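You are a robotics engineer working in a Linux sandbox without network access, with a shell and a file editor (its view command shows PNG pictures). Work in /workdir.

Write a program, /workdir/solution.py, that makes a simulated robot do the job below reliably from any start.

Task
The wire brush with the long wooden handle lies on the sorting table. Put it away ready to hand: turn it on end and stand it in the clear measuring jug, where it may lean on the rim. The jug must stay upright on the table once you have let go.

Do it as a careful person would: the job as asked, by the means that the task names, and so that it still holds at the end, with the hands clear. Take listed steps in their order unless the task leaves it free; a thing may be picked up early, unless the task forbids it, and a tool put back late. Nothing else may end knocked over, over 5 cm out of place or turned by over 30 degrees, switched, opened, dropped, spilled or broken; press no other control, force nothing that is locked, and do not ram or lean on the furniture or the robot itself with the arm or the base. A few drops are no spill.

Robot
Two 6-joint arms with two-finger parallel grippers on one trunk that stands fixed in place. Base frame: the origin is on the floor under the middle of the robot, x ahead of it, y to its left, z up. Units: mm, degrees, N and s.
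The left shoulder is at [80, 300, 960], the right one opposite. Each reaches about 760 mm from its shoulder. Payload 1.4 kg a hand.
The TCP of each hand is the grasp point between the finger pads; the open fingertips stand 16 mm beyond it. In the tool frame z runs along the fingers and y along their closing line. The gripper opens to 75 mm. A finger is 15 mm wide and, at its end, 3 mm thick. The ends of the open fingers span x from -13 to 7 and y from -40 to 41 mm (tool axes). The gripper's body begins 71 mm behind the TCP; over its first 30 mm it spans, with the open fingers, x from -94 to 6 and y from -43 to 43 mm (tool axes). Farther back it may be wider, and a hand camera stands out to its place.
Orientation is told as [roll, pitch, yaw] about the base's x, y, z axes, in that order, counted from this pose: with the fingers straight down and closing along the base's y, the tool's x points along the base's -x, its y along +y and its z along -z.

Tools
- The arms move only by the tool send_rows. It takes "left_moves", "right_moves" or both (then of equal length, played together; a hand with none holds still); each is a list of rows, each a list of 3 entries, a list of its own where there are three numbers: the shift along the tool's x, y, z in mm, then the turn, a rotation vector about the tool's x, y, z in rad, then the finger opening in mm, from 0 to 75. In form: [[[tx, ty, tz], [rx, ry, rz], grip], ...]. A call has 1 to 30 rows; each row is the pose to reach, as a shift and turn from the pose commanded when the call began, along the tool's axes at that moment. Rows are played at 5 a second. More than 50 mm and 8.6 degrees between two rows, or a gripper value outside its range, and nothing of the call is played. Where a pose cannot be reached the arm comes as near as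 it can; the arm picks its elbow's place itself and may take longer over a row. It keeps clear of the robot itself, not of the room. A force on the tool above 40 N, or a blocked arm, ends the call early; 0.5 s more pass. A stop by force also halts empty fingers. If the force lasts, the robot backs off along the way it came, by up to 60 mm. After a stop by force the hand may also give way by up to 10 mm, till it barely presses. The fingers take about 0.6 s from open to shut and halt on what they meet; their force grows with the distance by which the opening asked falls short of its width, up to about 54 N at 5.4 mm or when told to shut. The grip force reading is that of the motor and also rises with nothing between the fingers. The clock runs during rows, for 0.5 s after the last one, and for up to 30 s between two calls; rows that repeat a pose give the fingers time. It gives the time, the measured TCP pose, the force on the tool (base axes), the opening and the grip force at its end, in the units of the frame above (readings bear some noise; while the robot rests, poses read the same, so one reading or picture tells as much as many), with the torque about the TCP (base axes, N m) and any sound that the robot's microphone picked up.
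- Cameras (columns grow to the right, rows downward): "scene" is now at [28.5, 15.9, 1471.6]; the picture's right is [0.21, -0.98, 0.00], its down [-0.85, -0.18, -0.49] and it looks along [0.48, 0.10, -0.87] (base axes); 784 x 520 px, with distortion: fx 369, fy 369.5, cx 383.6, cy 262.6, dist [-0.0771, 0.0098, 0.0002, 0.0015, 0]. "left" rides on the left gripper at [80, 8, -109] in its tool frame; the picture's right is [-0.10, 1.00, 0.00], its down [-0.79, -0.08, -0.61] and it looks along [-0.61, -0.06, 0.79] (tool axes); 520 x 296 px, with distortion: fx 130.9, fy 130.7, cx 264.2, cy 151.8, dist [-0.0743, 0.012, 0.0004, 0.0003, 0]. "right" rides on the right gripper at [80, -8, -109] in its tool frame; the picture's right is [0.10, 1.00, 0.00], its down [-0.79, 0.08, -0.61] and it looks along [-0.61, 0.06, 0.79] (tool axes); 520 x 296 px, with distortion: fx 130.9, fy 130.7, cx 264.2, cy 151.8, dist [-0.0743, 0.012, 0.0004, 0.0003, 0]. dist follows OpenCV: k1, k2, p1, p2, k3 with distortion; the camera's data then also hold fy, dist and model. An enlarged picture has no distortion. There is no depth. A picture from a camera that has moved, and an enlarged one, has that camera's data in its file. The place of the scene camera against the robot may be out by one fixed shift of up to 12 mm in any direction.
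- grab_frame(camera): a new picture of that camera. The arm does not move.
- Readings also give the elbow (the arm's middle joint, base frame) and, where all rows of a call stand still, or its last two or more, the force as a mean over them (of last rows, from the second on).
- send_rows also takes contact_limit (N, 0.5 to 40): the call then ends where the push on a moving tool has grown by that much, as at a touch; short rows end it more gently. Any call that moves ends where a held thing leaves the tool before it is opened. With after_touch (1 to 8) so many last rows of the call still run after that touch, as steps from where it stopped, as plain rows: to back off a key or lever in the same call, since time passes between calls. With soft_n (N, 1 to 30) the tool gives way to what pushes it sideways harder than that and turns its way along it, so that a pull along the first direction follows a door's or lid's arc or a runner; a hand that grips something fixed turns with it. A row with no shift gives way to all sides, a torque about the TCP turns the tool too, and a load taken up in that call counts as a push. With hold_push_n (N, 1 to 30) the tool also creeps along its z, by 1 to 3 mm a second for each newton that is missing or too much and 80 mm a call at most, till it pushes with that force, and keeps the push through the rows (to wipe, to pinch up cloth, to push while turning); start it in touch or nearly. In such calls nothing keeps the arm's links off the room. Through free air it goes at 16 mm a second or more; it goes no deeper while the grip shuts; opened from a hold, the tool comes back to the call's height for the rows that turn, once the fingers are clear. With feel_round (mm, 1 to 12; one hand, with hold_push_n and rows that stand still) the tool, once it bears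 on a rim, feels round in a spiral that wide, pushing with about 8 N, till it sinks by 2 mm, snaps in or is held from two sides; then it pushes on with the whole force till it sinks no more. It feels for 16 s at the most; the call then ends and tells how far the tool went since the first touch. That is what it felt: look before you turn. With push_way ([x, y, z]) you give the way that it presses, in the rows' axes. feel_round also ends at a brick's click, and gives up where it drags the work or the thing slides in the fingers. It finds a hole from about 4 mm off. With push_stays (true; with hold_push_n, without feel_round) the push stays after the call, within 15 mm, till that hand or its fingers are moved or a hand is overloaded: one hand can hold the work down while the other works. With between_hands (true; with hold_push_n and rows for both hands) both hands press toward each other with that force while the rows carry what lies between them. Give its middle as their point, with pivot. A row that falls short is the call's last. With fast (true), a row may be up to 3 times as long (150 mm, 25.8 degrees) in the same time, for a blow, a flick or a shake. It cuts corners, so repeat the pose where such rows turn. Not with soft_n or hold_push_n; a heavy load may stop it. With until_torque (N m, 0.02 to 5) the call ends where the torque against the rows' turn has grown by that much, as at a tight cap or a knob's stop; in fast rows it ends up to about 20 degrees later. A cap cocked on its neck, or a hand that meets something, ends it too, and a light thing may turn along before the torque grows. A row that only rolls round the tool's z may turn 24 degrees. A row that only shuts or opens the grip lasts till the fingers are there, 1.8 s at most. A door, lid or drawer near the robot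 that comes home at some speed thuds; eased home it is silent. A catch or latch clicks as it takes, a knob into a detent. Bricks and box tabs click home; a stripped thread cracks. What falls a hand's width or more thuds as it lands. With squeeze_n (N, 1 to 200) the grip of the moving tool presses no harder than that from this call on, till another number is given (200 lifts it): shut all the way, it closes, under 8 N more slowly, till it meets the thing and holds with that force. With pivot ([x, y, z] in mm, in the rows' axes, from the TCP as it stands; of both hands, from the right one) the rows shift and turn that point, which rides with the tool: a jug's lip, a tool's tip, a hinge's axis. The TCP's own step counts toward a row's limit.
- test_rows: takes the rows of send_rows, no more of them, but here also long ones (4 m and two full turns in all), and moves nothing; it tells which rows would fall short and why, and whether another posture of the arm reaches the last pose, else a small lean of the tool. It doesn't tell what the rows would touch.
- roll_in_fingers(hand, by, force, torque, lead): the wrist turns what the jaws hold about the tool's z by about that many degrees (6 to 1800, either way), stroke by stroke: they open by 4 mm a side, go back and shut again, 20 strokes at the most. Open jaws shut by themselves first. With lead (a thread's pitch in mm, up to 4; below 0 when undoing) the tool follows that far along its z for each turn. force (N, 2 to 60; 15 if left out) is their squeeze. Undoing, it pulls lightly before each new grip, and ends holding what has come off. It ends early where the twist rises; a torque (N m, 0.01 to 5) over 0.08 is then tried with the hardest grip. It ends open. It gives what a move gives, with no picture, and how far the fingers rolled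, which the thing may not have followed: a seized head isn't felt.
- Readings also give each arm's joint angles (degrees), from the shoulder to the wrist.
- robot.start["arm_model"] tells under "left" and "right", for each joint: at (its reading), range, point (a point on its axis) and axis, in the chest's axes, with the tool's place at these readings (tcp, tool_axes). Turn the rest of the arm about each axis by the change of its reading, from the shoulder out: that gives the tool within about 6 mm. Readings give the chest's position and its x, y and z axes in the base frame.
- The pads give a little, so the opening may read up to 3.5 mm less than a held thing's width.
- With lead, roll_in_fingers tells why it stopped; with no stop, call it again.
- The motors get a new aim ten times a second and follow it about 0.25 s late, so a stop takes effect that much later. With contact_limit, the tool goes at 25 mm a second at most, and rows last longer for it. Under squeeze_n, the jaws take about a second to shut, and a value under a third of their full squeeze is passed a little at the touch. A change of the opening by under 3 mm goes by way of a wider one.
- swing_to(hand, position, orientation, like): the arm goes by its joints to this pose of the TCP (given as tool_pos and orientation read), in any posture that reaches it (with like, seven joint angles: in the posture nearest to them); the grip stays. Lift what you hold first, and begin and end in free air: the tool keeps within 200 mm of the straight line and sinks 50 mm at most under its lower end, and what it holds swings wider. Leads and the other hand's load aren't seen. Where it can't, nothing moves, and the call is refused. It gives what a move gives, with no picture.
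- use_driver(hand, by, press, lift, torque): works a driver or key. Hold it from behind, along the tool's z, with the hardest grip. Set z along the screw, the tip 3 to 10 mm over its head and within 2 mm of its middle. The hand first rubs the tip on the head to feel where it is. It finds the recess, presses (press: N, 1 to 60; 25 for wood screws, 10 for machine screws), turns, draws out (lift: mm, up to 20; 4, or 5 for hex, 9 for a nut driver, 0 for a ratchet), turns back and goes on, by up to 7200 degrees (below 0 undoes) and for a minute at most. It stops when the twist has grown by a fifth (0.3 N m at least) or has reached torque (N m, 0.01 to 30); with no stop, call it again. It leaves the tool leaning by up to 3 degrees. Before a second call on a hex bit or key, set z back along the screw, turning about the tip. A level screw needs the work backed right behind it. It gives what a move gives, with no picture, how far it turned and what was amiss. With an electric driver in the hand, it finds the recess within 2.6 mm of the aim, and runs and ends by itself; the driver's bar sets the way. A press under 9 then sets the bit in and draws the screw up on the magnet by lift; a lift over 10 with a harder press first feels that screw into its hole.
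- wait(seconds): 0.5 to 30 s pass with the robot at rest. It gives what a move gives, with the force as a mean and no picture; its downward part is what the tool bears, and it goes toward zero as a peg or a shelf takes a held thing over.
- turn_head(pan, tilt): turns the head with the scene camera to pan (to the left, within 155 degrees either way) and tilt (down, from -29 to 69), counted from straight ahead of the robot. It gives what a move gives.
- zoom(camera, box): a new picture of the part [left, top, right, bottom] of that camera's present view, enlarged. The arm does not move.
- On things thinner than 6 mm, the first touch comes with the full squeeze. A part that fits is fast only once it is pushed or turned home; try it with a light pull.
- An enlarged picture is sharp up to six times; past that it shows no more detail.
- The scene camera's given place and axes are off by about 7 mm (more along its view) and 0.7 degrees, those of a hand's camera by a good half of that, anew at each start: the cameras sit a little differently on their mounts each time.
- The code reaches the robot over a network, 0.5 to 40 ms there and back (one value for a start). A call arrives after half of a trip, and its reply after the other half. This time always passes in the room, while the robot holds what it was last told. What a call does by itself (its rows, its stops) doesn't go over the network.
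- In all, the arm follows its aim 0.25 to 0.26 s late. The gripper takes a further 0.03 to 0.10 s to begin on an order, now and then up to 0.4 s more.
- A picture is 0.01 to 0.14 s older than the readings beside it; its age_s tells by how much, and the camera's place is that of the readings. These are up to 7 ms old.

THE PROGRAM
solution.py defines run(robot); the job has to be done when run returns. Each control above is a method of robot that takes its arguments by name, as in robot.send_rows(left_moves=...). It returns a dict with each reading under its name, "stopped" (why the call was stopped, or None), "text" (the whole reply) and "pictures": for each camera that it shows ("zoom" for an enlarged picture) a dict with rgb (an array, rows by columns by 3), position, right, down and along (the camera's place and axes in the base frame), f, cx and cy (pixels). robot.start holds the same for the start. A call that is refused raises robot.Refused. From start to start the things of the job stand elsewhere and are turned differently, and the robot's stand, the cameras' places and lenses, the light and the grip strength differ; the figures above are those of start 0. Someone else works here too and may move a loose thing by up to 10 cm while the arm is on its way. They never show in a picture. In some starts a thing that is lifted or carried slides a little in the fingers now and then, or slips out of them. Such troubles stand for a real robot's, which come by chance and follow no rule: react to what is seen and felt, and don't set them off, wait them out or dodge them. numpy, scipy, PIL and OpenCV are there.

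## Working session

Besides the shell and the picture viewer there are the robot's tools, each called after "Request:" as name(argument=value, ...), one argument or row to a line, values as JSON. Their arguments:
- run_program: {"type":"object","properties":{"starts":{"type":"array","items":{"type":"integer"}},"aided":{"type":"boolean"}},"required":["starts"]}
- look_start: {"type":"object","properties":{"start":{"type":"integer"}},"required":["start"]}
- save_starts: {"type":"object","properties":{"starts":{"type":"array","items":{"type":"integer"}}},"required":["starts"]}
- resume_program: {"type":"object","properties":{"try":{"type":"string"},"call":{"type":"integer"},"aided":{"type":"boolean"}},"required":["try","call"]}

Start 0 reads:
t: 0.0
left_tool_pos: [397.0, 300.7, 885.4]
left_orientation: [0.7, -0.1, -0.5]
left_force: [-0.4, -1.3, 0.7]
left_ft_torque: [0.01, -0.01, 0.03]
left_finger_gap: 74.9
left_gripper_force: 0.0
left_joint angles: [0.3, 26.7, 0.0, 93.2, 60.0, 90.7, -0.2]
left_elbow: [198.9, 298.9, 1195.9]
right_tool_pos: [399.8, -302.9, 884.6]
right_orientation: [-0.4, -0.6, 0.1]
right_force: [0.2, -0.4, 0.8]
right_ft_torque: [0.01, -0.02, 0.03]
right_finger_gap: 74.9
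right_gripper_force: 0.1
right_joint angles: [-0.2, 26.7, 0.0, 93.2, 59.4, 90.4, -0.3]
right_elbow: [199.0, -301.0, 1195.9]
chest position: [-0.0, 0.1, 960.0]
chest axes: [[1.0, 0.0, 0.0], [0.0, 1.0, 0.0], [0.0, 0.0, 1.0]]
head pan, tilt: [12.0, 60.4]
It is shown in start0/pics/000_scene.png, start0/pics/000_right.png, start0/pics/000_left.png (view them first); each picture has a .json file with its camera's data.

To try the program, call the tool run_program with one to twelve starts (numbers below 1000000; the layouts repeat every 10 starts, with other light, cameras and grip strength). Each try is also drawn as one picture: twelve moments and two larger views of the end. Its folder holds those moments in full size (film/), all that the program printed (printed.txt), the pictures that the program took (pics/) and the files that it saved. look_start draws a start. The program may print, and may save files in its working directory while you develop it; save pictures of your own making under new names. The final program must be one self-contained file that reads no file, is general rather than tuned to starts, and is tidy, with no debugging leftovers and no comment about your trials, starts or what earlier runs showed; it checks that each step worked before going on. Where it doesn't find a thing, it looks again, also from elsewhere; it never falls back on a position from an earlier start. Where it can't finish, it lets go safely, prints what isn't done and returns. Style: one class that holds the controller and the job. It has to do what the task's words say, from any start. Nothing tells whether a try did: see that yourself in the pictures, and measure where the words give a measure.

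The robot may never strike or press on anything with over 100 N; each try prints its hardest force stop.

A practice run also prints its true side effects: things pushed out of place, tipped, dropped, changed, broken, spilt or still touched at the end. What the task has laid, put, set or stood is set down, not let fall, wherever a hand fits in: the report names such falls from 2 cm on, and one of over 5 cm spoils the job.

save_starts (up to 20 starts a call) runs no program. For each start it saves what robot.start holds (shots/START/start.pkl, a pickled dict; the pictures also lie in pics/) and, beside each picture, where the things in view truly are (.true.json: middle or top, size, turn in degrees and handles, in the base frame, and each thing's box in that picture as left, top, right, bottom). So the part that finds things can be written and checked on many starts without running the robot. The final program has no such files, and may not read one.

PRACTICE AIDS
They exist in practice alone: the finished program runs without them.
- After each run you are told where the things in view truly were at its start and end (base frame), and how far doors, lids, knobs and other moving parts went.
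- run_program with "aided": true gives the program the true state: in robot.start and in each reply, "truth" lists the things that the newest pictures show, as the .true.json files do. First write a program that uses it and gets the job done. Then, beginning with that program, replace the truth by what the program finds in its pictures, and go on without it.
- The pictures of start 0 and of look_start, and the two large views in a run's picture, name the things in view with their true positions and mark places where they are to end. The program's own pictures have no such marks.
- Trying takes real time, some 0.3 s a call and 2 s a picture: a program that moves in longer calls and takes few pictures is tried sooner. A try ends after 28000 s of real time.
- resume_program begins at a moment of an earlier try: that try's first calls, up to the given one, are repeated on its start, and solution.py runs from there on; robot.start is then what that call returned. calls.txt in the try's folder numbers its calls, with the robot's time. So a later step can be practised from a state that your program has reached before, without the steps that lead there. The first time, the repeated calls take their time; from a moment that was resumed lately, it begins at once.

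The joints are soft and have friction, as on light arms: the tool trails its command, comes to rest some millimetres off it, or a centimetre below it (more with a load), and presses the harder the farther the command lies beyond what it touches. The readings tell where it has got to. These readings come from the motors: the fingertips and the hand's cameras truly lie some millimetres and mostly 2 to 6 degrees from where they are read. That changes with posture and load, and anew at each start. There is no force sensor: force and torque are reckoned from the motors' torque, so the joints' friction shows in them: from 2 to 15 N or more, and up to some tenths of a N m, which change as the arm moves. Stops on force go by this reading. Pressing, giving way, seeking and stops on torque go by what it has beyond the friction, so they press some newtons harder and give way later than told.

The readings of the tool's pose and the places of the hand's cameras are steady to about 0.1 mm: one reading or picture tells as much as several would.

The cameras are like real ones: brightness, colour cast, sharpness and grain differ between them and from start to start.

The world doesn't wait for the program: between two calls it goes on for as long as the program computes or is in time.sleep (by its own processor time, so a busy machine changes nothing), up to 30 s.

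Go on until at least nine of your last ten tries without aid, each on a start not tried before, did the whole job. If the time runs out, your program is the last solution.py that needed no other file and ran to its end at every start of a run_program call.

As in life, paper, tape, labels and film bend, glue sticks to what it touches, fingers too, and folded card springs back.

```bash
cd /workdir; ls -laR . | head -50; cat start0/pics/*.json; nproc; python3 -c "import cv2, scipy, numpy; print(cv2.__version__, scipy.__version__, numpy.__version__)"; pip list 2>/dev/null
```

```text
.:
total 16
drwxr-xr-x  4 agent agent 4096 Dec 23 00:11 .
drwxr-xr-x 22 root  root  4096 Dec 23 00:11 ..
drwxr-xr-x  2 agent agent 4096 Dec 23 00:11 pics
drwxr-xr-x  3 agent agent 4096 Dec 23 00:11 start0

./pics:
total 8
drwxr-xr-x 2 agent agent 4096 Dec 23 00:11 .
drwxr-xr-x 4 agent agent 4096 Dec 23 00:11 ..

./start0:
total 12
drwxr-xr-x 3 agent agent 4096 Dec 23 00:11 .
drwxr-xr-x 4 agent agent 4096 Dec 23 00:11 ..
drwxr-xr-x 2 agent agent 4096 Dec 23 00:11 pics

./start0/pics:
total 1108
drwxr-xr-x 2 agent agent   4096 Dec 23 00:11 .
drwxr-xr-x 3 agent agent   4096 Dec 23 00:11 ..
-rw-r--r-- 1 agent agent    271 Jan  1  1970 000_left.json
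-rw-r--r-- 1 agent agent 259640 Jan  1  1970 000_left.png
-rw-r--r-- 1 agent agent    270 Jan  1  1970 000_right.json
-rw-r--r-- 1 agent agent 214336 Jan  1  1970 000_right.png
-rw-r--r-- 1 agent agent    270 Jan  1  1970 000_scene.json
-rw-r--r-- 1 agent agent 633626 Jan  1  1970 000_scene.png
{"position": [316.5, 307.7, 994.7], "right": [0.1041, 0.9945, 0.0125], "down": [0.7857, -0.09, 0.6121], "along": [0.6098, -0.0538, -0.7907], "f": 130.9, "cx": 264.2, "cy": 151.8, "fy": 130.7, "dist": [-0.0743, 0.012, 0.0004, 0.0003, 0], "model": "radial", "age_s": 0.032}{"position": [319.0, -310.5, 993.7], "right": [-0.0997, 0.995, -0.0087], "down": [0.78, 0.0836, 0.6202], "along": [0.6178, 0.055, -0.7844], "f": 130.9, "cx": 264.2, "cy": 151.8, "fy": 130.7, "dist": [-0.0743, 0.012, 0.0004, 0.0003, 0], "model": "radial", "age_s": 0.035}{"position": [28.5, 15.9, 1471.6], "right": [0.2084, -0.978, 0.0], "down": [-0.8501, -0.1812, -0.4944], "along": [0.4835, 0.103, -0.8692], "f": 369.0, "cx": 383.6, "cy": 262.6, "fy": 369.5, "dist": [-0.0771, 0.0098, 0.0002, 0.0015, 0], "model": "radial", "age_s": 0.016}2
4.12.0 1.16.1 2.3.5
```

View /workdir/start0/pics/000_scene.png

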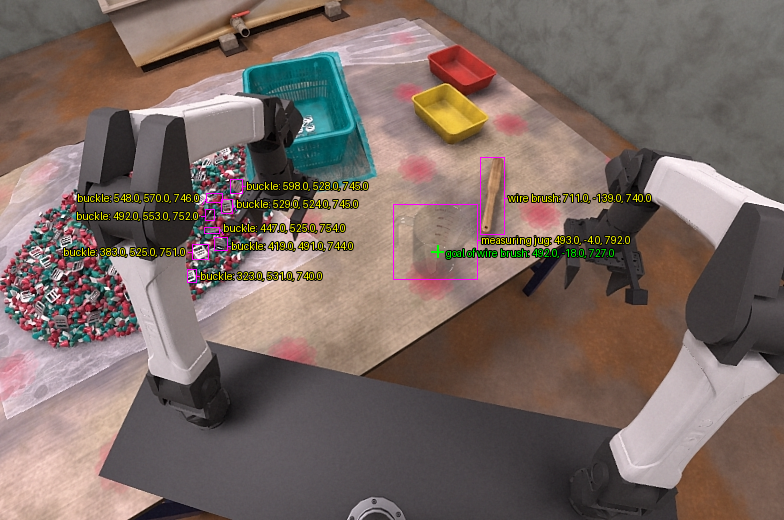

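View /workdir/start0/pics/000_right.png

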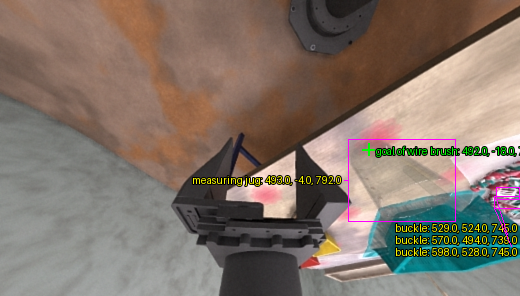

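View /workdir/start0/pics/000_left.png

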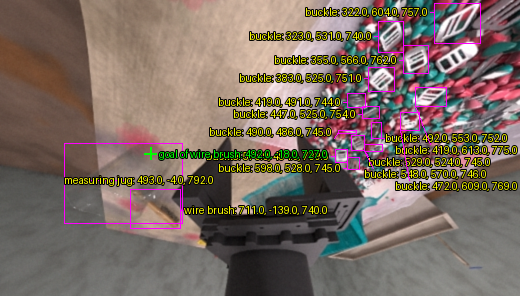

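Request:
save_starts(
  starts=[0,1,2,3,4,5,6,7,8,9,10,11,12,13,14,15,16,17,18,19],
)

```text
shots/0: start.pkl, pics/000_scene.true.json, pics/000_right.true.json, pics/000_left.true.json
shots/1: start.pkl, pics/000_scene.true.json, pics/000_right.true.json, pics/000_left.true.json
shots/2: start.pkl, pics/000_scene.true.json, pics/000_right.true.json, pics/000_left.true.json
shots/3: start.pkl, pics/000_scene.true.json, pics/000_right.true.json, pics/000_left.true.json
shots/4: start.pkl, pics/000_scene.true.json, pics/000_right.true.json, pics/000_left.true.json
shots/5: start.pkl, pics/000_scene.true.json, pics/000_right.true.json, pics/000_left.true.json
shots/6: start.pkl, pics/000_scene.true.json, pics/000_right.true.json, pics/000_left.true.json
shots/7: start.pkl, pics/000_scene.true.json, pics/000_right.true.json, pics/000_left.true.json
shots/8: start.pkl, pics/000_scene.true.json, pics/000_right.true.json, pics/000_left.true.json
shots/9: start.pkl, pics/000_scene.true.json, pics/000_right.true.json, pics/000_left.true.json
shots/10: start.pkl, pics/000_scene.true.json, pics/000_right.true.json, pics/000_left.true.json
shots/11: start.pkl, pics/000_scene.true.json, pics/000_right.true.json, pics/000_left.true.json
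shots/12: start.pkl, pics/000_scene.true.json, pics/000_right.true.json, pics/000_left.true.json
shots/13: start.pkl, pics/000_scene.true.json, pics/000_right.true.json, pics/000_left.true.json
shots/14: start.pkl, pics/000_scene.true.json, pics/000_right.true.json, pics/000_left.true.json
shots/15: start.pkl, pics/000_scene.true.json, pics/000_right.true.json, pics/000_left.true.json
shots/16: start.pkl, pics/000_scene.true.json, pics/000_right.true.json, pics/000_left.true.json
shots/17: start.pkl, pics/000_scene.true.json, pics/000_right.true.json, pics/000_left.true.json
shots/18: start.pkl, pics/000_scene.true.json, pics/000_right.true.json, pics/000_left.true.json
shots/19: start.pkl, pics/000_scene.true.json, pics/000_right.true.json, pics/000_left.true.json
```

```bash
cd /workdir; ls shots/0 shots/0/pics; python3 -c "
import pickle, json
s=pickle.load(open('shots/0/start.pkl','rb'))
for k,v in s.items():
    if k=='pictures':
        for c,p in v.items(): print(c,{a:(b if a!='rgb' else b.shape) for a,b in p.items()})
    else: print(k,':',v)
t=json.load(open('shots/0/pics/000_scene.true.json'))
print(json.dumps(t)[:3000])
"

```

```text
shots/0:
pics
start.pkl

shots/0/pics:
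000_left.json
000_left.png
000_left.true.json
000_right.json
000_right.png
000_right.true.json
000_scene.json
000_scene.png
000_scene.true.json
stopped : None
text : t: 0.0
left_tool_pos: [397.0, 300.7, 885.4]
left_orientation: [0.7, -0.1, -0.5]
left_force: [-0.4, -1.3, 0.7]
left_ft_torque: [0.01, -0.01, 0.03]
left_finger_gap: 74.9
left_gripper_force: 0.0
left_joint angles: [0.3, 26.7, 0.0, 93.2, 60.0, 90.7, -0.2]
left_elbow: [198.9, 298.9, 1195.9]
right_tool_pos: [399.8, -302.9, 884.6]
right_orientation: [-0.4, -0.6, 0.1]
right_force: [0.2, -0.4, 0.8]
right_ft_torque: [0.01, -0.02, 0.03]
right_finger_gap: 74.9
right_gripper_force: 0.1
right_joint angles: [-0.2, 26.7, 0.0, 93.2, 59.4, 90.4, -0.3]
right_elbow: [199.0, -301.0, 1195.9]
chest position: [-0.0, 0.1, 960.0]
chest axes: [[1.0, 0.0, 0.0], [0.0, 1.0, 0.0], [0.0, 0.0, 1.0]]
head pan, tilt: [12.0, 60.4]
t : 0.0
left_tool_pos : [397.0, 300.7, 885.4]
left_orientation : [0.7, -0.1, -0.5]
left_force : [-0.4, -1.3, 0.7]
left_ft_torque : [0.01, -0.01, 0.03]
left_finger_gap : 74.9
left_gripper_force : 0.0
left_joint angles : [0.3, 26.7, 0.0, 93.2, 60.0, 90.7, -0.2]
left_elbow : [198.9, 298.9, 1195.9]
right_tool_pos : [399.8, -302.9, 884.6]
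right_orientation : [-0.4, -0.6, 0.1]
right_force : [0.2, -0.4, 0.8]
right_ft_torque : [0.01, -0.02, 0.03]
right_finger_gap : 74.9
right_gripper_force : 0.1
right_joint angles : [-0.2, 26.7, 0.0, 93.2, 59.4, 90.4, -0.3]
right_elbow : [199.0, -301.0, 1195.9]
chest position : [-0.0, 0.1, 960.0]
chest axes : [[1.0, 0.0, 0.0], [0.0, 1.0, 0.0], [0.0, 0.0, 1.0]]
head pan, tilt : [12.0, 60.4]
scene {'position': array([  28.5,   15.9, 1471.6]), 'right': array([ 0.2084, -0.978 ,  0.    ]), 'down': array([-0.8501, -0.1812, -0.4944]), 'along': array([ 0.4835,  0.103 , -0.8692]), 'f': 369.0, 'cx': 383.6, 'cy': 262.6, 'fy': 369.5, 'dist': array([-0.0771,  0.0098,  0.0002,  0.0015,  0.    ]), 'model': 'radial', 'age_s': 0.016, 'rgb': (520, 784, 3)}
right {'position': array([ 319. , -310.5,  993.7]), 'right': array([-0.0997,  0.995 , -0.0087]), 'down': array([0.78  , 0.0836, 0.6202]), 'along': array([ 0.6178,  0.055 , -0.7844]), 'f': 130.9, 'cx': 264.2, 'cy': 151.8, 'fy': 130.7, 'dist': array([-0.0743,  0.012 ,  0.0004,  0.0003,  0.    ]), 'model': 'radial', 'age_s': 0.035, 'rgb': (296, 520, 3)}
left {'position': array([316.5, 307.7, 994.7]), 'right': array([0.1041, 0.9945, 0.0125]), 'down': array([ 0.7857, -0.09  ,  0.6121]), 'along': array([ 0.6098, -0.0538, -0.7907]), 'f': 130.9, 'cx': 264.2, 'cy': 151.8, 'fy': 130.7, 'dist': array([-0.0743,  0.012 ,  0.0004,  0.0003,  0.    ]), 'model': 'radial', 'age_s': 0.032, 'rgb': (296, 520, 3)}
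arm_model : {'left': {'at': [0.27, 26.68, 0.0, 93.24, 60.01, 90.74, -0.2], 'range': [[-148.0, 173.0], [-88.0, 118.0], [0.0, 0.0], [2.0, 175.0], [-88.0, 88.0], [2.0, 178.0], [-118.0, 118.0]], 'point': [[60.0, 300.0, -40.9], [80.0, 299.9, 0.0], [80.0, 299.9, 0.0], [198.5, 299.3, 235.9], [440.8, 298.2, 165.7], [480.4, 298.1, 91.8], [440.9, 298.7, 56.4]], 'axis': [[0.0, 0.0, -1.0], [0.0046, 1.0, 0.0], [0.0, 0.0, 0.0], [0.0046, 1.0, 0.0], [0.0046, 1.0, 0.0], [1.0, -0.0046, 0.0013], [-0.0014, -0.0128, 0.9999]], 'slides': [False, False, False, False, False, False, False], 'tcp': [397.1, 300.7, -74.6], 'tool_axes': [[-1.0, 0.008, -0.0013], [0.008, 0.9999, 0.0129], [0.0014, 0.0128, -0.9999]]}, 'right': {'at': [-0.24, 26.75, 0.0, 93.2, 59.41, 90.41, -0.3], 'range': [[-148.0, 173.0], [-88.0, 118.0], [0.0, 0.0], [2.0, 175.0], [-88.0, 88.0], [2.0, 178.0], [-118.0, 118.0]], 'point': [[60.0, -300.0, -40.9], [80.0, -300.1, 0.0], [80.0, -300.1, 0.0], [198.8, -300.6, 235.8], [441.1, -301.6, 165.4], [481.4, -301.8, 91.9], [442.3, -301.8, 56.2]], 'axis': [[0.0, 0.0, 1.0], [0.0042, 1.0, 0.0], [0.0, 0.0, 0.0], [0.0042, 1.0, 0.0], [0.0042, 1.0, 0.0], [-0.9999, 0.0042, -0.0112], [0.0112, -0.0072, -0.9999]], 'slides': [False, False, False, False, False, False, False], 'tcp': [399.8, -302.8, -75.3], 'tool_axes': [[-0.9999, -0.0011, -0.0112], [-0.001, 1.0, -0.0072], [0.0112, -0.0072, -0.9999]]}}
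{"time_s": 0.0, "things": [{"name": "wire brush", "centre": [711.0, -139.0, 740.0], "size": [266.0, 30.0, 40.0], "yaw": -5.0, "tilt": 0, "foot_top_z": [720.0, 760.0], "handles": [[636.0, -132.0, 753.0]], "box": [480, 157, 504, 234]}, {"name": "measuring jug", "centre": [493.0, -4.0, 792.0], "size": [173.0, 120.0, 145.0], "yaw": 86.0, "tilt": 0, "foot_top_z": [720.0, 865.0], "handles": [[498.0, 76.0, 800.0]], "box": [393, 204, 477, 279]}, {"name": "buckle", "centre": [419.0, 491.0, 744.0], "size": [28.0, 33.0, 4.0], "yaw": -90.0, "tilt": 67, "foot_top_z": [727.0, 761.0], "box": [214, 237, 227, 250]}, {"name": "buckle", "centre": [490.0, 486.0, 745.0], "size": [28.0, 33.0, 4.0], "yaw": 72.0, "tilt": 120, "foot_top_z": [730.0, 760.0]}, {"name": "buckle", "centre": [383.0, 525.0, 751.0], "size": [28.0, 33.0, 4.0], "yaw": -37.0, "tilt": 160, "foot_top_z": [742.0, 760.0], "box": [192, 244, 208, 259]}, {"name": "buckle", "centre": [447.0, 525.0, 754.0], "size": [28.0, 33.0, 4.0], "yaw": -46.0, "tilt": 36, "foot_top_z": [739.0, 768.0], "box": [204, 227, 219, 233]}, {"name": "buckle", "centre": [323.0, 531.0, 740.0], "size": [28.0, 33.0, 4.0], "yaw": -49.0, "tilt": 6, "foot_top_z": [736.0, 744.0], "box": [187, 269, 196, 282]}, {"name": "buckle", "centre": [529.0, 524.0, 745.0], "size": [28.0, 33.0, 4.0], "yaw": 98.0, "tilt": 135, "foot_top_z": [730.0, 761.0], "box": [221, 199, 232, 213]}, {"name": "buckle", "centre": [355.0, 566.0, 762.0], "size": [28.0, 33.0, 4.0], "yaw": 111.0, "tilt": 23, "foot_top_z": [753.0, 771.0]}, {"name": "buckle", "centre": [570.0, 494.0, 739.0], "size": [28.0, 33.0, 4.0], "yaw": 106.0, "tilt": 151, "foot_top_z": [727.0, 751.0]}, {"name": "buckle", "centre": [492.0, 553.0, 752.0], "size": [28.0, 33.0, 4.0], "yaw": 17.0, "tilt": 126, "foot_top_z": [734.0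, 771.0], "box": [205, 209, 214, 220]}, {"name": "buckle", "centre": [419.0, 613.0, 775.0], "size": [28.0, 33.0, 4.0], "yaw": 80.0, "tilt": 153, "foot_top_z": [764.0, 787.0]}, {"name": "buckle", "centre": [598.0, 528.0, 745.0], "size": [28.0, 33.0, 4.0], "yaw": 173.0, "tilt": 71, "foot_top_z": [726.0, 765.0], "box": [230, 179, 242, 193]}, {"name": "buckle", "centre": [322.0, 604.0, 757.0], "size": [28.0, 33.0, 4.0], "yaw": 17.0, "tilt": 176, "foot_top_z": [754.0, 761.0]}, {"name": "buckle", "centre": [548.0, 570.0, 746.0], "size": [28.0, 33.0, 4.0], "yaw": 158.0, "tilt": 23, "foot_top_z": [736.0, 755.0], "box": [206, 193, 222, 202]}, {"name": "buckle", "centre": [472.0, 609.0, 769.0], "size": [28.0, 33.0, 4.0], "yaw": -75.0, "tilt": 19, "foot_top_z": [761.0, 777.0]}]}
```

```bash
cd /workdir; mkdir -p dev; cat > dev/summ.py <<'E'
import pickle, json, numpy as np, cv2, sys
from PIL import Image
ims=[]
for i in range(20):
    s=pickle.load(open(f'shots/{i}/start.pkl','rb'))
    t=json.load(open(f'shots/{i}/pics/000_scene.true.json'))
    print(i, s['head pan, tilt'], s['pictures']['scene']['position'], s['pictures']['scene']['f'], s['left_tool_pos'], s['right_tool_pos'], s['chest position'])
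    for th in t['things']:
        if th['name']!='buckle': print('    ',th)
    ims.append(s['pictures']['scene']['rgb'])
for k in range(5):
    a=ims[4*k:4*k+4]
    Image.fromarray(np.vstack([np.hstack(a[:2]),np.hstack(a[2:])])).save(f'dev/m{k}.png')
E
python3 dev/summ.py
```

```text
0 [12.0, 60.4] [  28.5   15.9 1471.6] 369.0 [397.0, 300.7, 885.4] [399.8, -302.9, 884.6] [-0.0, 0.1, 960.0]
     {'name': 'wire brush', 'centre': [711.0, -139.0, 740.0], 'size': [266.0, 30.0, 40.0], 'yaw': -5.0, 'tilt': 0, 'foot_top_z': [720.0, 760.0], 'handles': [[636.0, -132.0, 753.0]], 'box': [480, 157, 504, 234]}
     {'name': 'measuring jug', 'centre': [493.0, -4.0, 792.0], 'size': [173.0, 120.0, 145.0], 'yaw': 86.0, 'tilt': 0, 'foot_top_z': [720.0, 865.0], 'handles': [[498.0, 76.0, 800.0]], 'box': [393, 204, 477, 279]}
1 [-3.2, 53.8] [  39.2   -4.7 1481. ] 380.5 [394.0, 300.1, 889.2] [399.7, -300.5, 885.2] [-0.1, -0.0, 960.0]
     {'name': 'wire brush', 'centre': [555.0, -162.0, 740.0], 'size': [266.0, 30.0, 40.0], 'yaw': 51.0, 'tilt': 0, 'foot_top_z': [720.0, 760.0], 'handles': [[507.0, -221.0, 753.0]], 'box': [393, 234, 496, 293]}
     {'name': 'measuring jug', 'centre': [442.0, -48.0, 792.0], 'size': [173.0, 120.0, 145.0], 'yaw': -36.0, 'tilt': 0, 'foot_top_z': [720.0, 865.0], 'handles': [[507.0, -95.0, 800.0]], 'box': [361, 252, 425, 340]}
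2 [-13.9, 57.5] [  32.   -19.4 1475.5] 454.7 [395.3, 299.2, 889.4] [399.5, -296.7, 884.9] [0.0, -0.1, 960.0]
     {'name': 'wire brush', 'centre': [613.0, -255.0, 740.0], 'size': [266.0, 30.0, 40.0], 'yaw': 58.0, 'tilt': 0, 'foot_top_z': [720.0, 760.0], 'handles': [[573.0, -320.0, 753.0]], 'box': [361, 178, 487, 217]}
     {'name': 'measuring jug', 'centre': [372.0, -33.0, 792.0], 'size': [173.0, 120.0, 145.0], 'yaw': -167.0, 'tilt': 0, 'foot_top_z': [720.0, 865.0], 'handles': [[293.0, -51.0, 800.0]], 'box': [292, 248, 369, 365]}
3 [13.6, 61.2] [  26.9   17.6 1470.5] 434.1 [396.5, 297.5, 892.8] [401.3, -299.6, 889.6] [0.0, 0.1, 960.2]
     {'name': 'wire brush', 'centre': [471.0, -171.0, 740.0], 'size': [266.0, 30.0, 40.0], 'yaw': -41.0, 'tilt': 0, 'foot_top_z': [720.0, 760.0], 'handles': [[414.0, -121.0, 753.0]], 'box': [486, 229, 591, 307]}
     {'name': 'measuring jug', 'centre': [348.0, 105.0, 792.0], 'size': [173.0, 120.0, 145.0], 'yaw': 114.0, 'tilt': 0, 'foot_top_z': [720.0, 865.0], 'handles': [[316.0, 178.0, 800.0]], 'box': [331, 228, 437, 322]}
4 [16.0, 58.4] [  29.9   21.7 1474.2] 394.1 [397.8, 298.7, 884.8] [394.8, -301.6, 884.5] [0.0, 0.1, 959.9]
     {'name': 'wire brush', 'centre': [610.0, -91.0, 740.0], 'size': [266.0, 30.0, 40.0], 'yaw': -138.0, 'tilt': 0, 'foot_top_z': [720.0, 760.0], 'handles': [[667.0, -40.0, 753.0]], 'box': [467, 188, 540, 282]}
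     {'name': 'measuring jug', 'centre': [441.0, 99.0, 792.0], 'size': [173.0, 120.0, 145.0], 'yaw': 121.0, 'tilt': 0, 'foot_top_z': [720.0, 865.0], 'handles': [[400.0, 168.0, 800.0]], 'box': [358, 217, 448, 300]}
5 [5.5, 60.5] [  29.7    7.4 1471.4] 352.4 [399.7, 299.8, 885.4] [397.6, -299.3, 884.5] [0.0, -0.0, 959.9]
     {'name': 'wire brush', 'centre': [660.0, -163.0, 740.0], 'size': [266.0, 30.0, 40.0], 'yaw': -2.0, 'tilt': 0, 'foot_top_z': [720.0, 760.0], 'handles': [[584.0, -161.0, 753.0]], 'box': [467, 157, 479, 236]}
     {'name': 'measuring jug', 'centre': [432.0, 10.0, 792.0], 'size': [173.0, 120.0, 145.0], 'yaw': 161.0, 'tilt': 0, 'foot_top_z': [720.0, 865.0], 'handles': [[357.0, 37.0, 800.0]], 'box': [378, 204, 435, 292]}
6 [4.1, 43.3] [  51.1    7.  1497.6] 358.5 [398.8, 302.8, 885.3] [396.9, -299.5, 884.6] [-0.1, 0.1, 960.1]
     {'name': 'wire brush', 'centre': [571.0, -167.0, 740.0], 'size': [266.0, 30.0, 40.0], 'yaw': -162.0, 'tilt': 0, 'foot_top_z': [720.0, 760.0], 'handles': [[643.0, -143.0, 753.0]], 'box': [441, 302, 494, 398]}
     {'name': 'measuring jug', 'centre': [564.0, 152.0, 792.0], 'size': [173.0, 120.0, 145.0], 'yaw': 42.0, 'tilt': 0, 'foot_top_z': [720.0, 865.0], 'handles': [[624.0, 205.0, 800.0]], 'box': [307, 291, 361, 368]}
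7 [-17.5, 52.6] [  36.8  -26.1 1482.6] 395.2 [399.6, 300.4, 885.5] [399.1, -299.9, 884.5] [0.1, 0.2, 960.1]
     {'name': 'wire brush', 'centre': [604.0, 14.0, 740.0], 'size': [266.0, 30.0, 40.0], 'yaw': 150.0, 'tilt': 0, 'foot_top_z': [720.0, 760.0], 'handles': [[670.0, -24.0, 753.0]], 'box': [265, 229, 314, 329]}
     {'name': 'measuring jug', 'centre': [503.0, -71.0, 792.0], 'size': [173.0, 120.0, 145.0], 'yaw': 133.0, 'tilt': 0, 'foot_top_z': [720.0, 865.0], 'handles': [[448.0, -13.0, 800.0]], 'box': [305, 238, 368, 331]}
8 [-11.3, 53.2] [  38.4  -16.8 1481.8] 376.6 [393.4, 298.8, 888.7] [398.4, -299.5, 884.4] [0.0, 0.2, 960.2]
     {'name': 'wire brush', 'centre': [536.0, -183.0, 740.0], 'size': [266.0, 30.0, 40.0], 'yaw': 92.0, 'tilt': 0, 'foot_top_z': [720.0, 760.0], 'handles': [[539.0, -259.0, 753.0]], 'box': [353, 251, 459, 285]}
     {'name': 'measuring jug', 'centre': [525.0, 168.0, 792.0], 'size': [173.0, 120.0, 145.0], 'yaw': -142.0, 'tilt': 0, 'foot_top_z': [720.0, 865.0], 'handles': [[461.0, 118.0, 800.0]], 'box': [212, 238, 285, 315]}
9 [-10.1, 58.2] [  32.1  -14.  1474.5] 431.7 [398.1, 297.6, 885.1] [399.3, -299.9, 884.4] [0.1, -0.1, 960.3]
     {'name': 'wire brush', 'centre': [646.0, -1.0, 740.0], 'size': [266.0, 30.0, 40.0], 'yaw': 150.0, 'tilt': 0, 'foot_top_z': [720.0, 760.0], 'handles': [[711.0, -39.0, 753.0]], 'box': [295, 153, 353, 250]}
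     {'name': 'measuring jug', 'centre': [511.0, -87.0, 792.0], 'size': [173.0, 120.0, 145.0], 'yaw': -71.0, 'tilt': 0, 'foot_top_z': [720.0, 865.0], 'handles': [[538.0, -163.0, 800.0]], 'box': [330, 184, 416, 273]}
10 [-20.7, 52.7] [  35.1  -30.6 1482.5] 369.3 [397.0, 299.7, 885.5] [399.9, -302.9, 884.7] [0.0, 0.1, 960.0]
     {'name': 'wire brush', 'centre': [711.0, -139.0, 740.0], 'size': [266.0, 30.0, 40.0], 'yaw': -5.0, 'tilt': 0, 'foot_top_z': [720.0, 760.0], 'handles': [[636.0, -132.0, 753.0]], 'box': [317, 198, 345, 272]}
     {'name': 'measuring jug', 'centre': [493.0, -4.0, 792.0], 'size': [173.0, 120.0, 145.0], 'yaw': 86.0, 'tilt': 0, 'foot_top_z': [720.0, 865.0], 'handles': [[498.0, 76.0, 800.0]], 'box': [249, 262, 331, 340]}
11 [-28.4, 52.7] [  30.2  -41.2 1482.4] 402.3 [393.5, 302.6, 888.6] [399.4, -300.7, 885.3] [-0.1, -0.1, 960.1]
     {'name': 'wire brush', 'centre': [555.0, -162.0, 740.0], 'size': [266.0, 30.0, 40.0], 'yaw': 51.0, 'tilt': 0, 'foot_top_z': [720.0, 760.0], 'handles': [[507.0, -221.0, 753.0]], 'box': [261, 256, 379, 284]}
     {'name': 'measuring jug', 'centre': [442.0, -48.0, 792.0], 'size': [173.0, 120.0, 145.0], 'yaw': -36.0, 'tilt': 0, 'foot_top_z': [720.0, 865.0], 'handles': [[507.0, -95.0, 800.0]], 'box': [239, 271, 314, 370]}
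12 [-24.3, 65.2] [  16.7  -28.3 1465.4] 416.9 [394.4, 301.1, 889.7] [399.6, -302.3, 884.5] [0.1, -0.0, 960.0]
     {'name': 'wire brush', 'centre': [613.0, -255.0, 740.0], 'size': [266.0, 30.0, 40.0], 'yaw': 58.0, 'tilt': 0, 'foot_top_z': [720.0, 760.0], 'handles': [[573.0, -320.0, 753.0]], 'box': [307, 118, 431, 142]}
     {'name': 'measuring jug', 'centre': [372.0, -33.0, 792.0], 'size': [173.0, 120.0, 145.0], 'yaw': -167.0, 'tilt': 0, 'foot_top_z': [720.0, 865.0], 'handles': [[293.0, -51.0, 800.0]], 'box': [253, 192, 337, 296]}
13 [-9.7, 65.0] [  22.2  -11.7 1465.8] 402.3 [396.0, 302.1, 892.2] [400.3, -302.7, 889.6] [-0.1, 0.1, 959.9]
     {'name': 'wire brush', 'centre': [471.0, -171.0, 740.0], 'size': [266.0, 30.0, 40.0], 'yaw': -41.0, 'tilt': 0, 'foot_top_z': [720.0, 760.0], 'handles': [[414.0, -121.0, 753.0]], 'box': [389, 156, 459, 251]}
     {'name': 'measuring jug', 'centre': [348.0, 105.0, 792.0], 'size': [173.0, 120.0, 145.0], 'yaw': 114.0, 'tilt': 0, 'foot_top_z': [720.0, 865.0], 'handles': [[316.0, 178.0, 800.0]], 'box': [242, 211, 333, 300]}
14 [-5.9, 63.2] [  25.5   -7.3 1467.9] 455.2 [398.2, 298.5, 885.6] [394.3, -302.9, 884.6] [0.0, -0.2, 960.0]
     {'name': 'wire brush', 'centre': [610.0, -91.0, 740.0], 'size': [266.0, 30.0, 40.0], 'yaw': -138.0, 'tilt': 0, 'foot_top_z': [720.0, 760.0], 'handles': [[667.0, -40.0, 753.0]], 'box': [349, 114, 455, 198]}
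     {'name': 'measuring jug', 'centre': [441.0, 99.0, 792.0], 'size': [173.0, 120.0, 145.0], 'yaw': 121.0, 'tilt': 0, 'foot_top_z': [720.0, 865.0], 'handles': [[400.0, 168.0, 800.0]], 'box': [248, 163, 343, 263]}
15 [11.3, 63.8] [  23.7   13.9 1467.1] 442.8 [399.7, 297.2, 885.3] [397.6, -299.5, 884.6] [0.1, -0.0, 959.9]
     {'name': 'wire brush', 'centre': [660.0, -163.0, 740.0], 'size': [266.0, 30.0, 40.0], 'yaw': -2.0, 'tilt': 0, 'foot_top_z': [720.0, 760.0], 'handles': [[584.0, -161.0, 753.0]], 'box': [513, 103, 538, 207]}
     {'name': 'measuring jug', 'centre': [432.0, 10.0, 792.0], 'size': [173.0, 120.0, 145.0], 'yaw': 161.0, 'tilt': 0, 'foot_top_z': [720.0, 865.0], 'handles': [[357.0, 37.0, 800.0]], 'box': [396, 158, 471, 268]}
16 [4.4, 44.9] [  49.4    7.4 1495. ] 375.9 [398.7, 297.2, 885.9] [397.0, -300.2, 884.9] [-0.2, 0.2, 960.1]
     {'name': 'wire brush', 'centre': [571.0, -167.0, 740.0], 'size': [266.0, 30.0, 40.0], 'yaw': -162.0, 'tilt': 0, 'foot_top_z': [720.0, 760.0], 'handles': [[643.0, -143.0, 753.0]], 'box': [453, 281, 508, 378]}
     {'name': 'measuring jug', 'centre': [564.0, 152.0, 792.0], 'size': [173.0, 120.0, 145.0], 'yaw': 42.0, 'tilt': 0, 'foot_top_z': [720.0, 865.0], 'handles': [[624.0, 205.0, 800.0]], 'box': [314, 271, 370, 350]}
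17 [-6.6, 54.1] [  38.3   -9.8 1480.5] 401.9 [399.6, 300.2, 885.4] [398.9, -299.9, 884.6] [0.1, -0.1, 960.1]
     {'name': 'wire brush', 'centre': [604.0, 14.0, 740.0], 'size': [266.0, 30.0, 40.0], 'yaw': 150.0, 'tilt': 0, 'foot_top_z': [720.0, 760.0], 'handles': [[670.0, -24.0, 753.0]], 'box': [311, 201, 370, 294]}
     {'name': 'measuring jug', 'centre': [503.0, -71.0, 792.0], 'size': [173.0, 120.0, 145.0], 'yaw': 133.0, 'tilt': 0, 'foot_top_z': [720.0, 865.0], 'handles': [[448.0, -13.0, 800.0]], 'box': [353, 216, 420, 303]}
18 [4.3, 46.1] [  48.2    7.1 1493. ] 442.1 [393.1, 303.0, 891.7] [398.3, -303.3, 884.3] [-0.1, -0.1, 960.0]
     {'name': 'wire brush', 'centre': [536.0, -183.0, 740.0], 'size': [266.0, 30.0, 40.0], 'yaw': 92.0, 'tilt': 0, 'foot_top_z': [720.0, 760.0], 'handles': [[539.0, -259.0, 753.0]], 'box': [435, 339, 572, 361]}
     {'name': 'measuring jug', 'centre': [525.0, 168.0, 792.0], 'size': [173.0, 120.0, 145.0], 'yaw': -142.0, 'tilt': 0, 'foot_top_z': [720.0, 865.0], 'handles': [[461.0, 118.0, 800.0]], 'box': [282, 276, 350, 374]}
19 [2.4, 53.7] [  39.4    3.6 1481.1] 410.7 [398.1, 299.1, 885.1] [399.4, -299.8, 884.4] [0.1, -0.0, 960.1]
     {'name': 'wire brush', 'centre': [646.0, -1.0, 740.0], 'size': [266.0, 30.0, 40.0], 'yaw': 150.0, 'tilt': 0, 'foot_top_z': [720.0, 760.0], 'handles': [[711.0, -39.0, 753.0]], 'box': [363, 195, 431, 280]}
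     {'name': 'measuring jug', 'centre': [511.0, -87.0, 792.0], 'size': [173.0, 120.0, 145.0], 'yaw': -71.0, 'tilt': 0, 'foot_top_z': [720.0, 865.0], 'handles': [[538.0, -163.0, 800.0]], 'box': [402, 228, 487, 314]}
```

View /workdir/dev/m0.png

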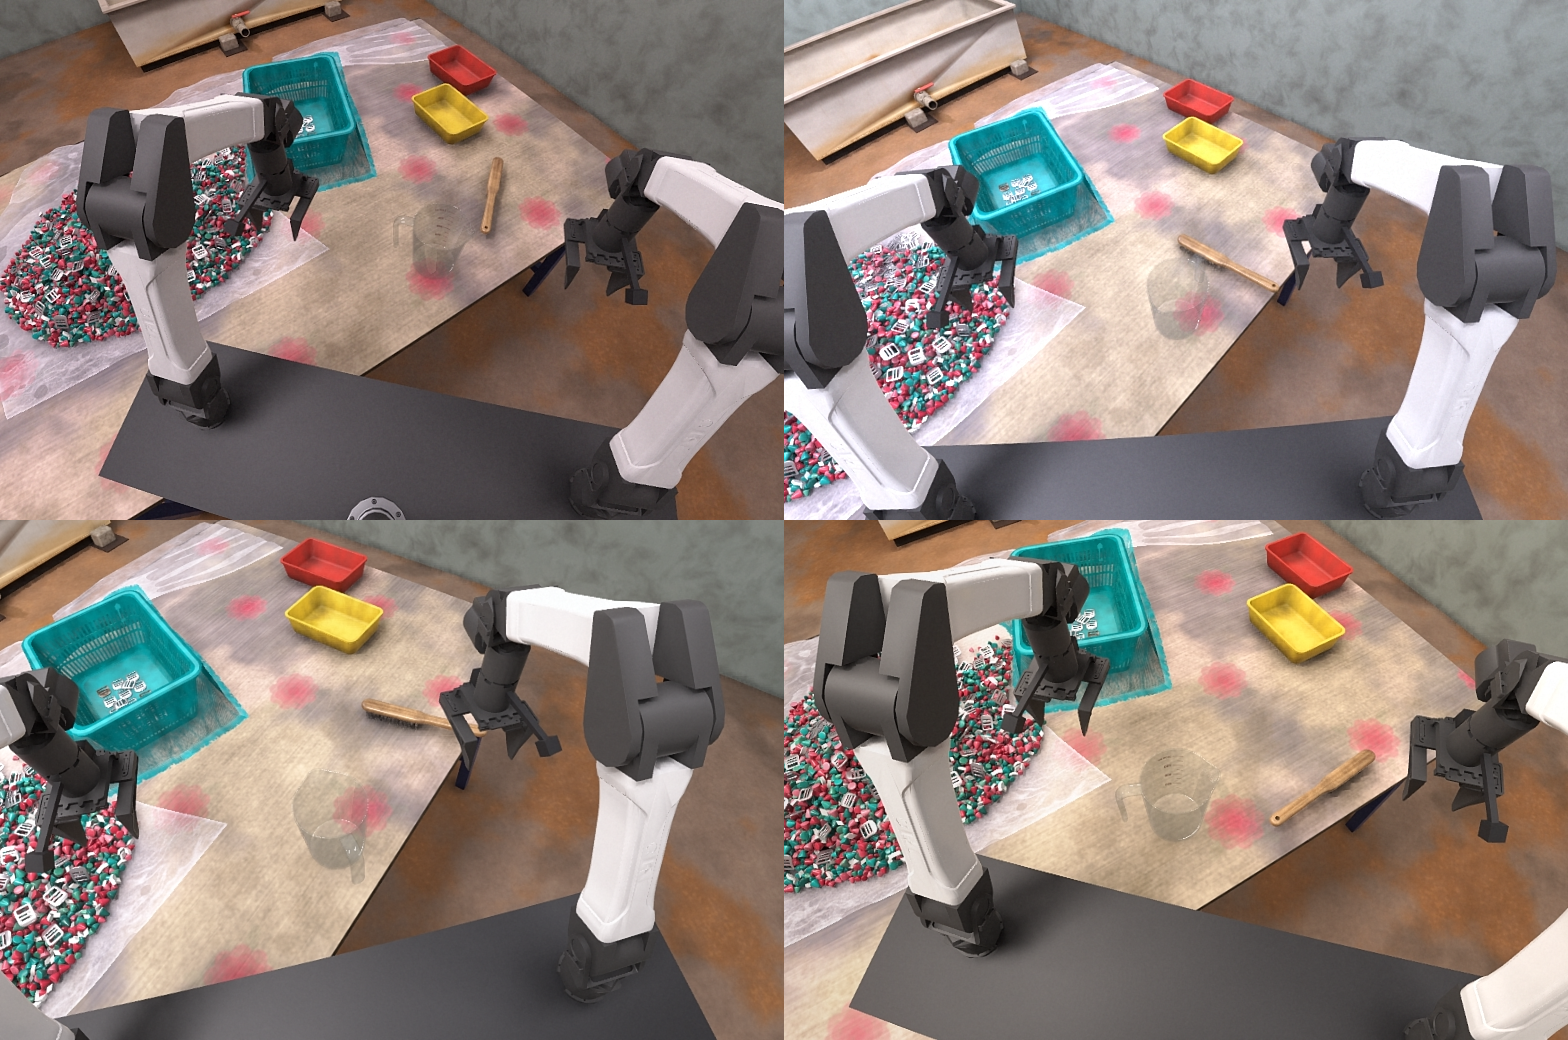

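View /workdir/dev/m1.png

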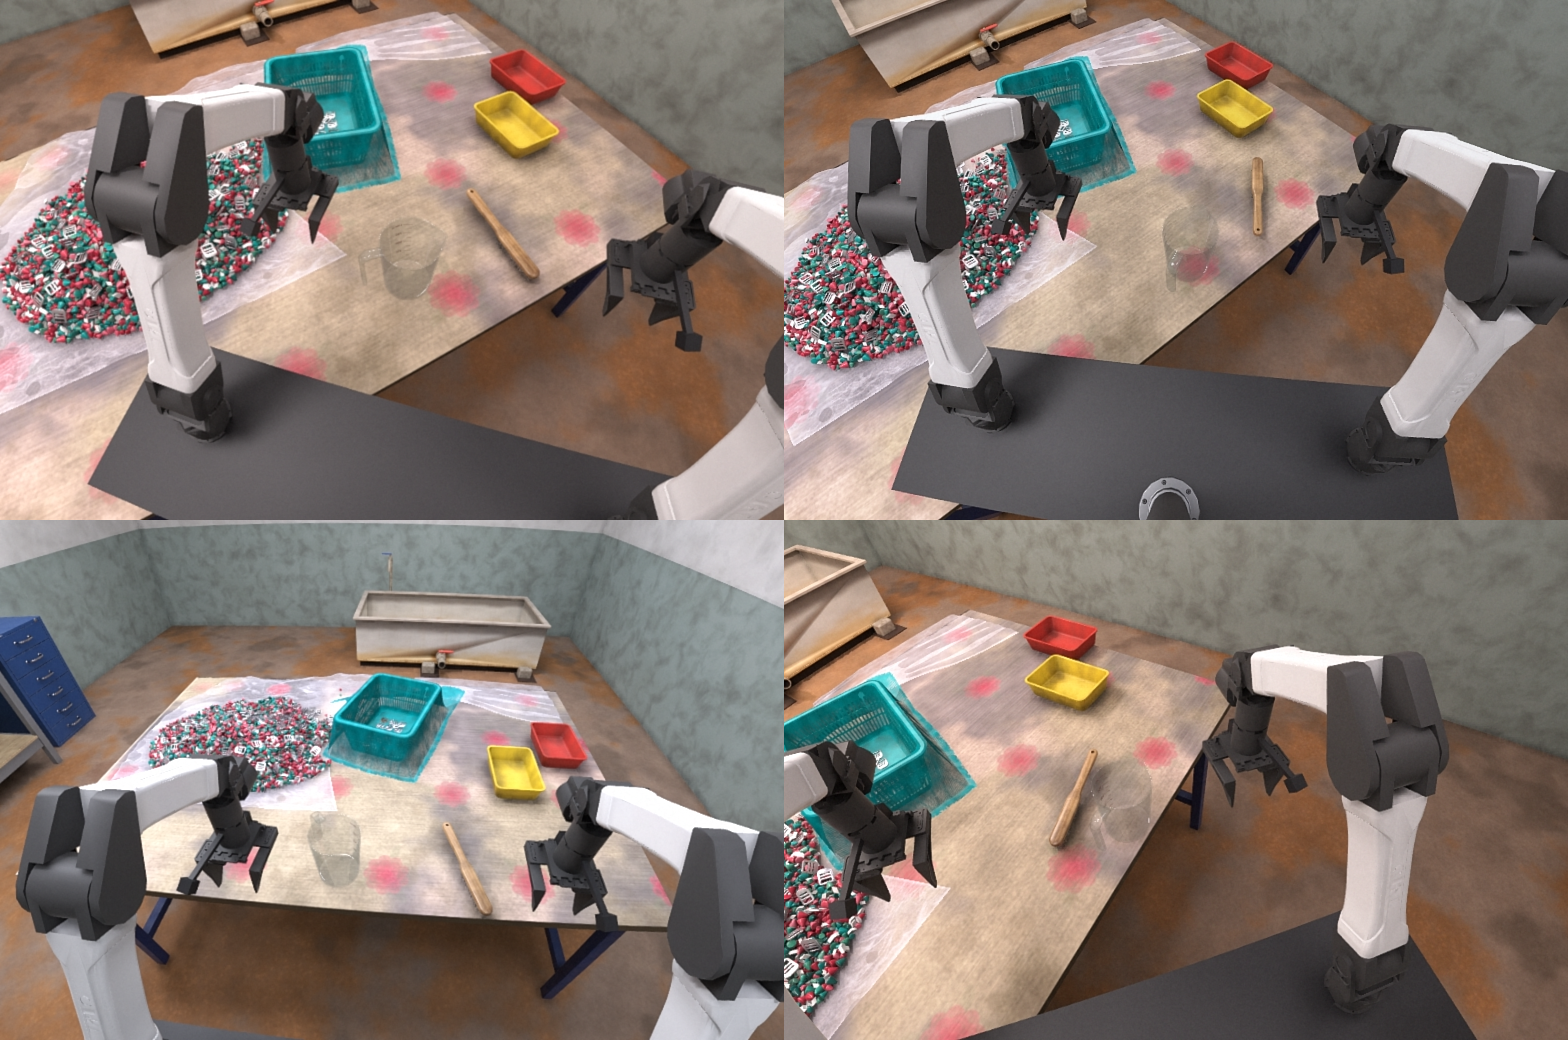

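View /workdir/dev/m2.png

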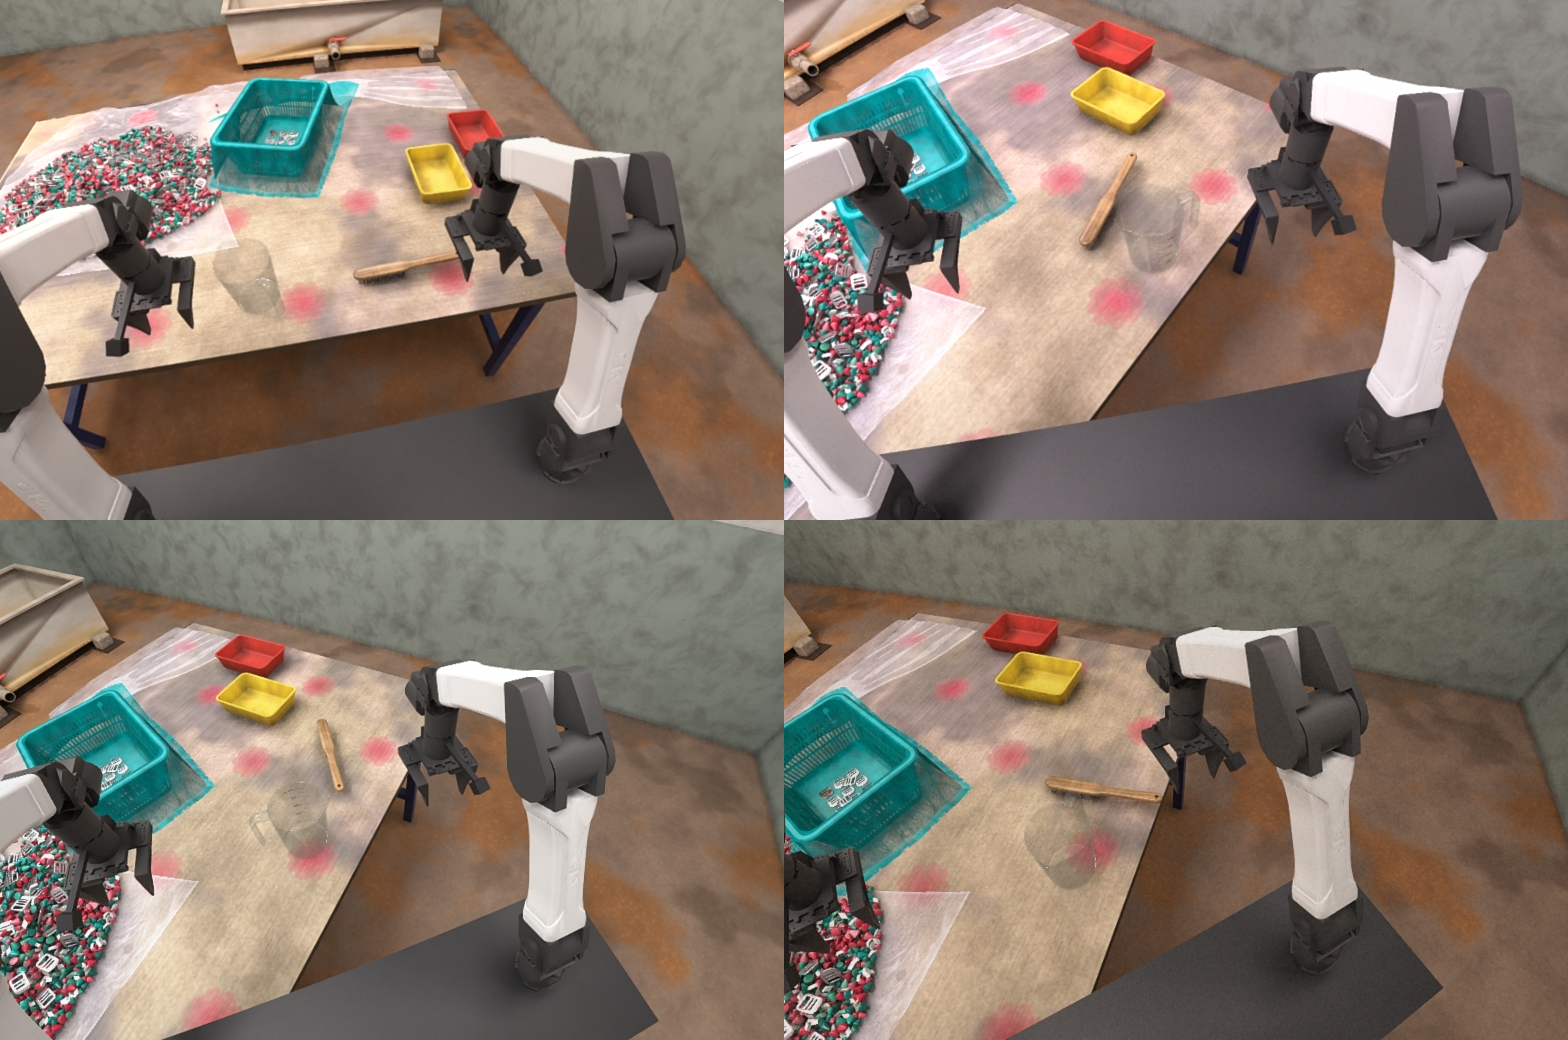

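```bash
cd /workdir; cat > solution.py <<'E'
import pickle, numpy as np
def run(robot):
    s=robot.start
    print(s['truth'] if isinstance(s['truth'],list) else {k:(v if not isinstance(v,list) else v[:2]) for k,v in s['truth'].items()})
    tr=s['truth']
    things = tr if isinstance(tr,list) else tr.get('things')
    cam=s['pictures']['scene']
    out={}
    for th in things:
        if th['name'] in('wire brush','measuring jug'):
            d=np.array(th['centre'])-cam['position']
            u=cam['cx']+cam['f']*d@cam['right']/(d@cam['along']); v=cam['cy']+cam['f']*d@cam['down']/(d@cam['along'])
            r=robot.zoom(camera='scene',box=[int(u-90),int(v-60),int(u+90),int(v+60)])
            print(r['text']); print({k:(v if k!='rgb' else v.shape) for k,v in r['pictures']['zoom'].items()})
            out[th['name']]=r
    r=robot.zoom(camera='right',box=[160,80,360,280])
    print({k:(v if k!='rgb' else v.shape) for k,v in r['pictures']['zoom'].items()})
    r=robot.send_rows(right_moves=[[[0,0,-20],[0,0,0],75],[[0,0,-40],[0,0,0],0],[[0,0,-40],[0,0,0],0]])
    print(r['text'], r.keys(), r['pictures'].keys())
    r=robot.turn_head(pan=0,tilt=55)
    print(r['text'], r.keys(), r['pictures'].keys())
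    r=robot.test_rows(right_moves=[[[0,0,-20],[0,1.5,0],75],[[-500,0,-20],[0,1.5,0],75]])
    print(r)
    pickle.dump(out,open('z.pkl','wb'))
E
```

```text
(no output)
```

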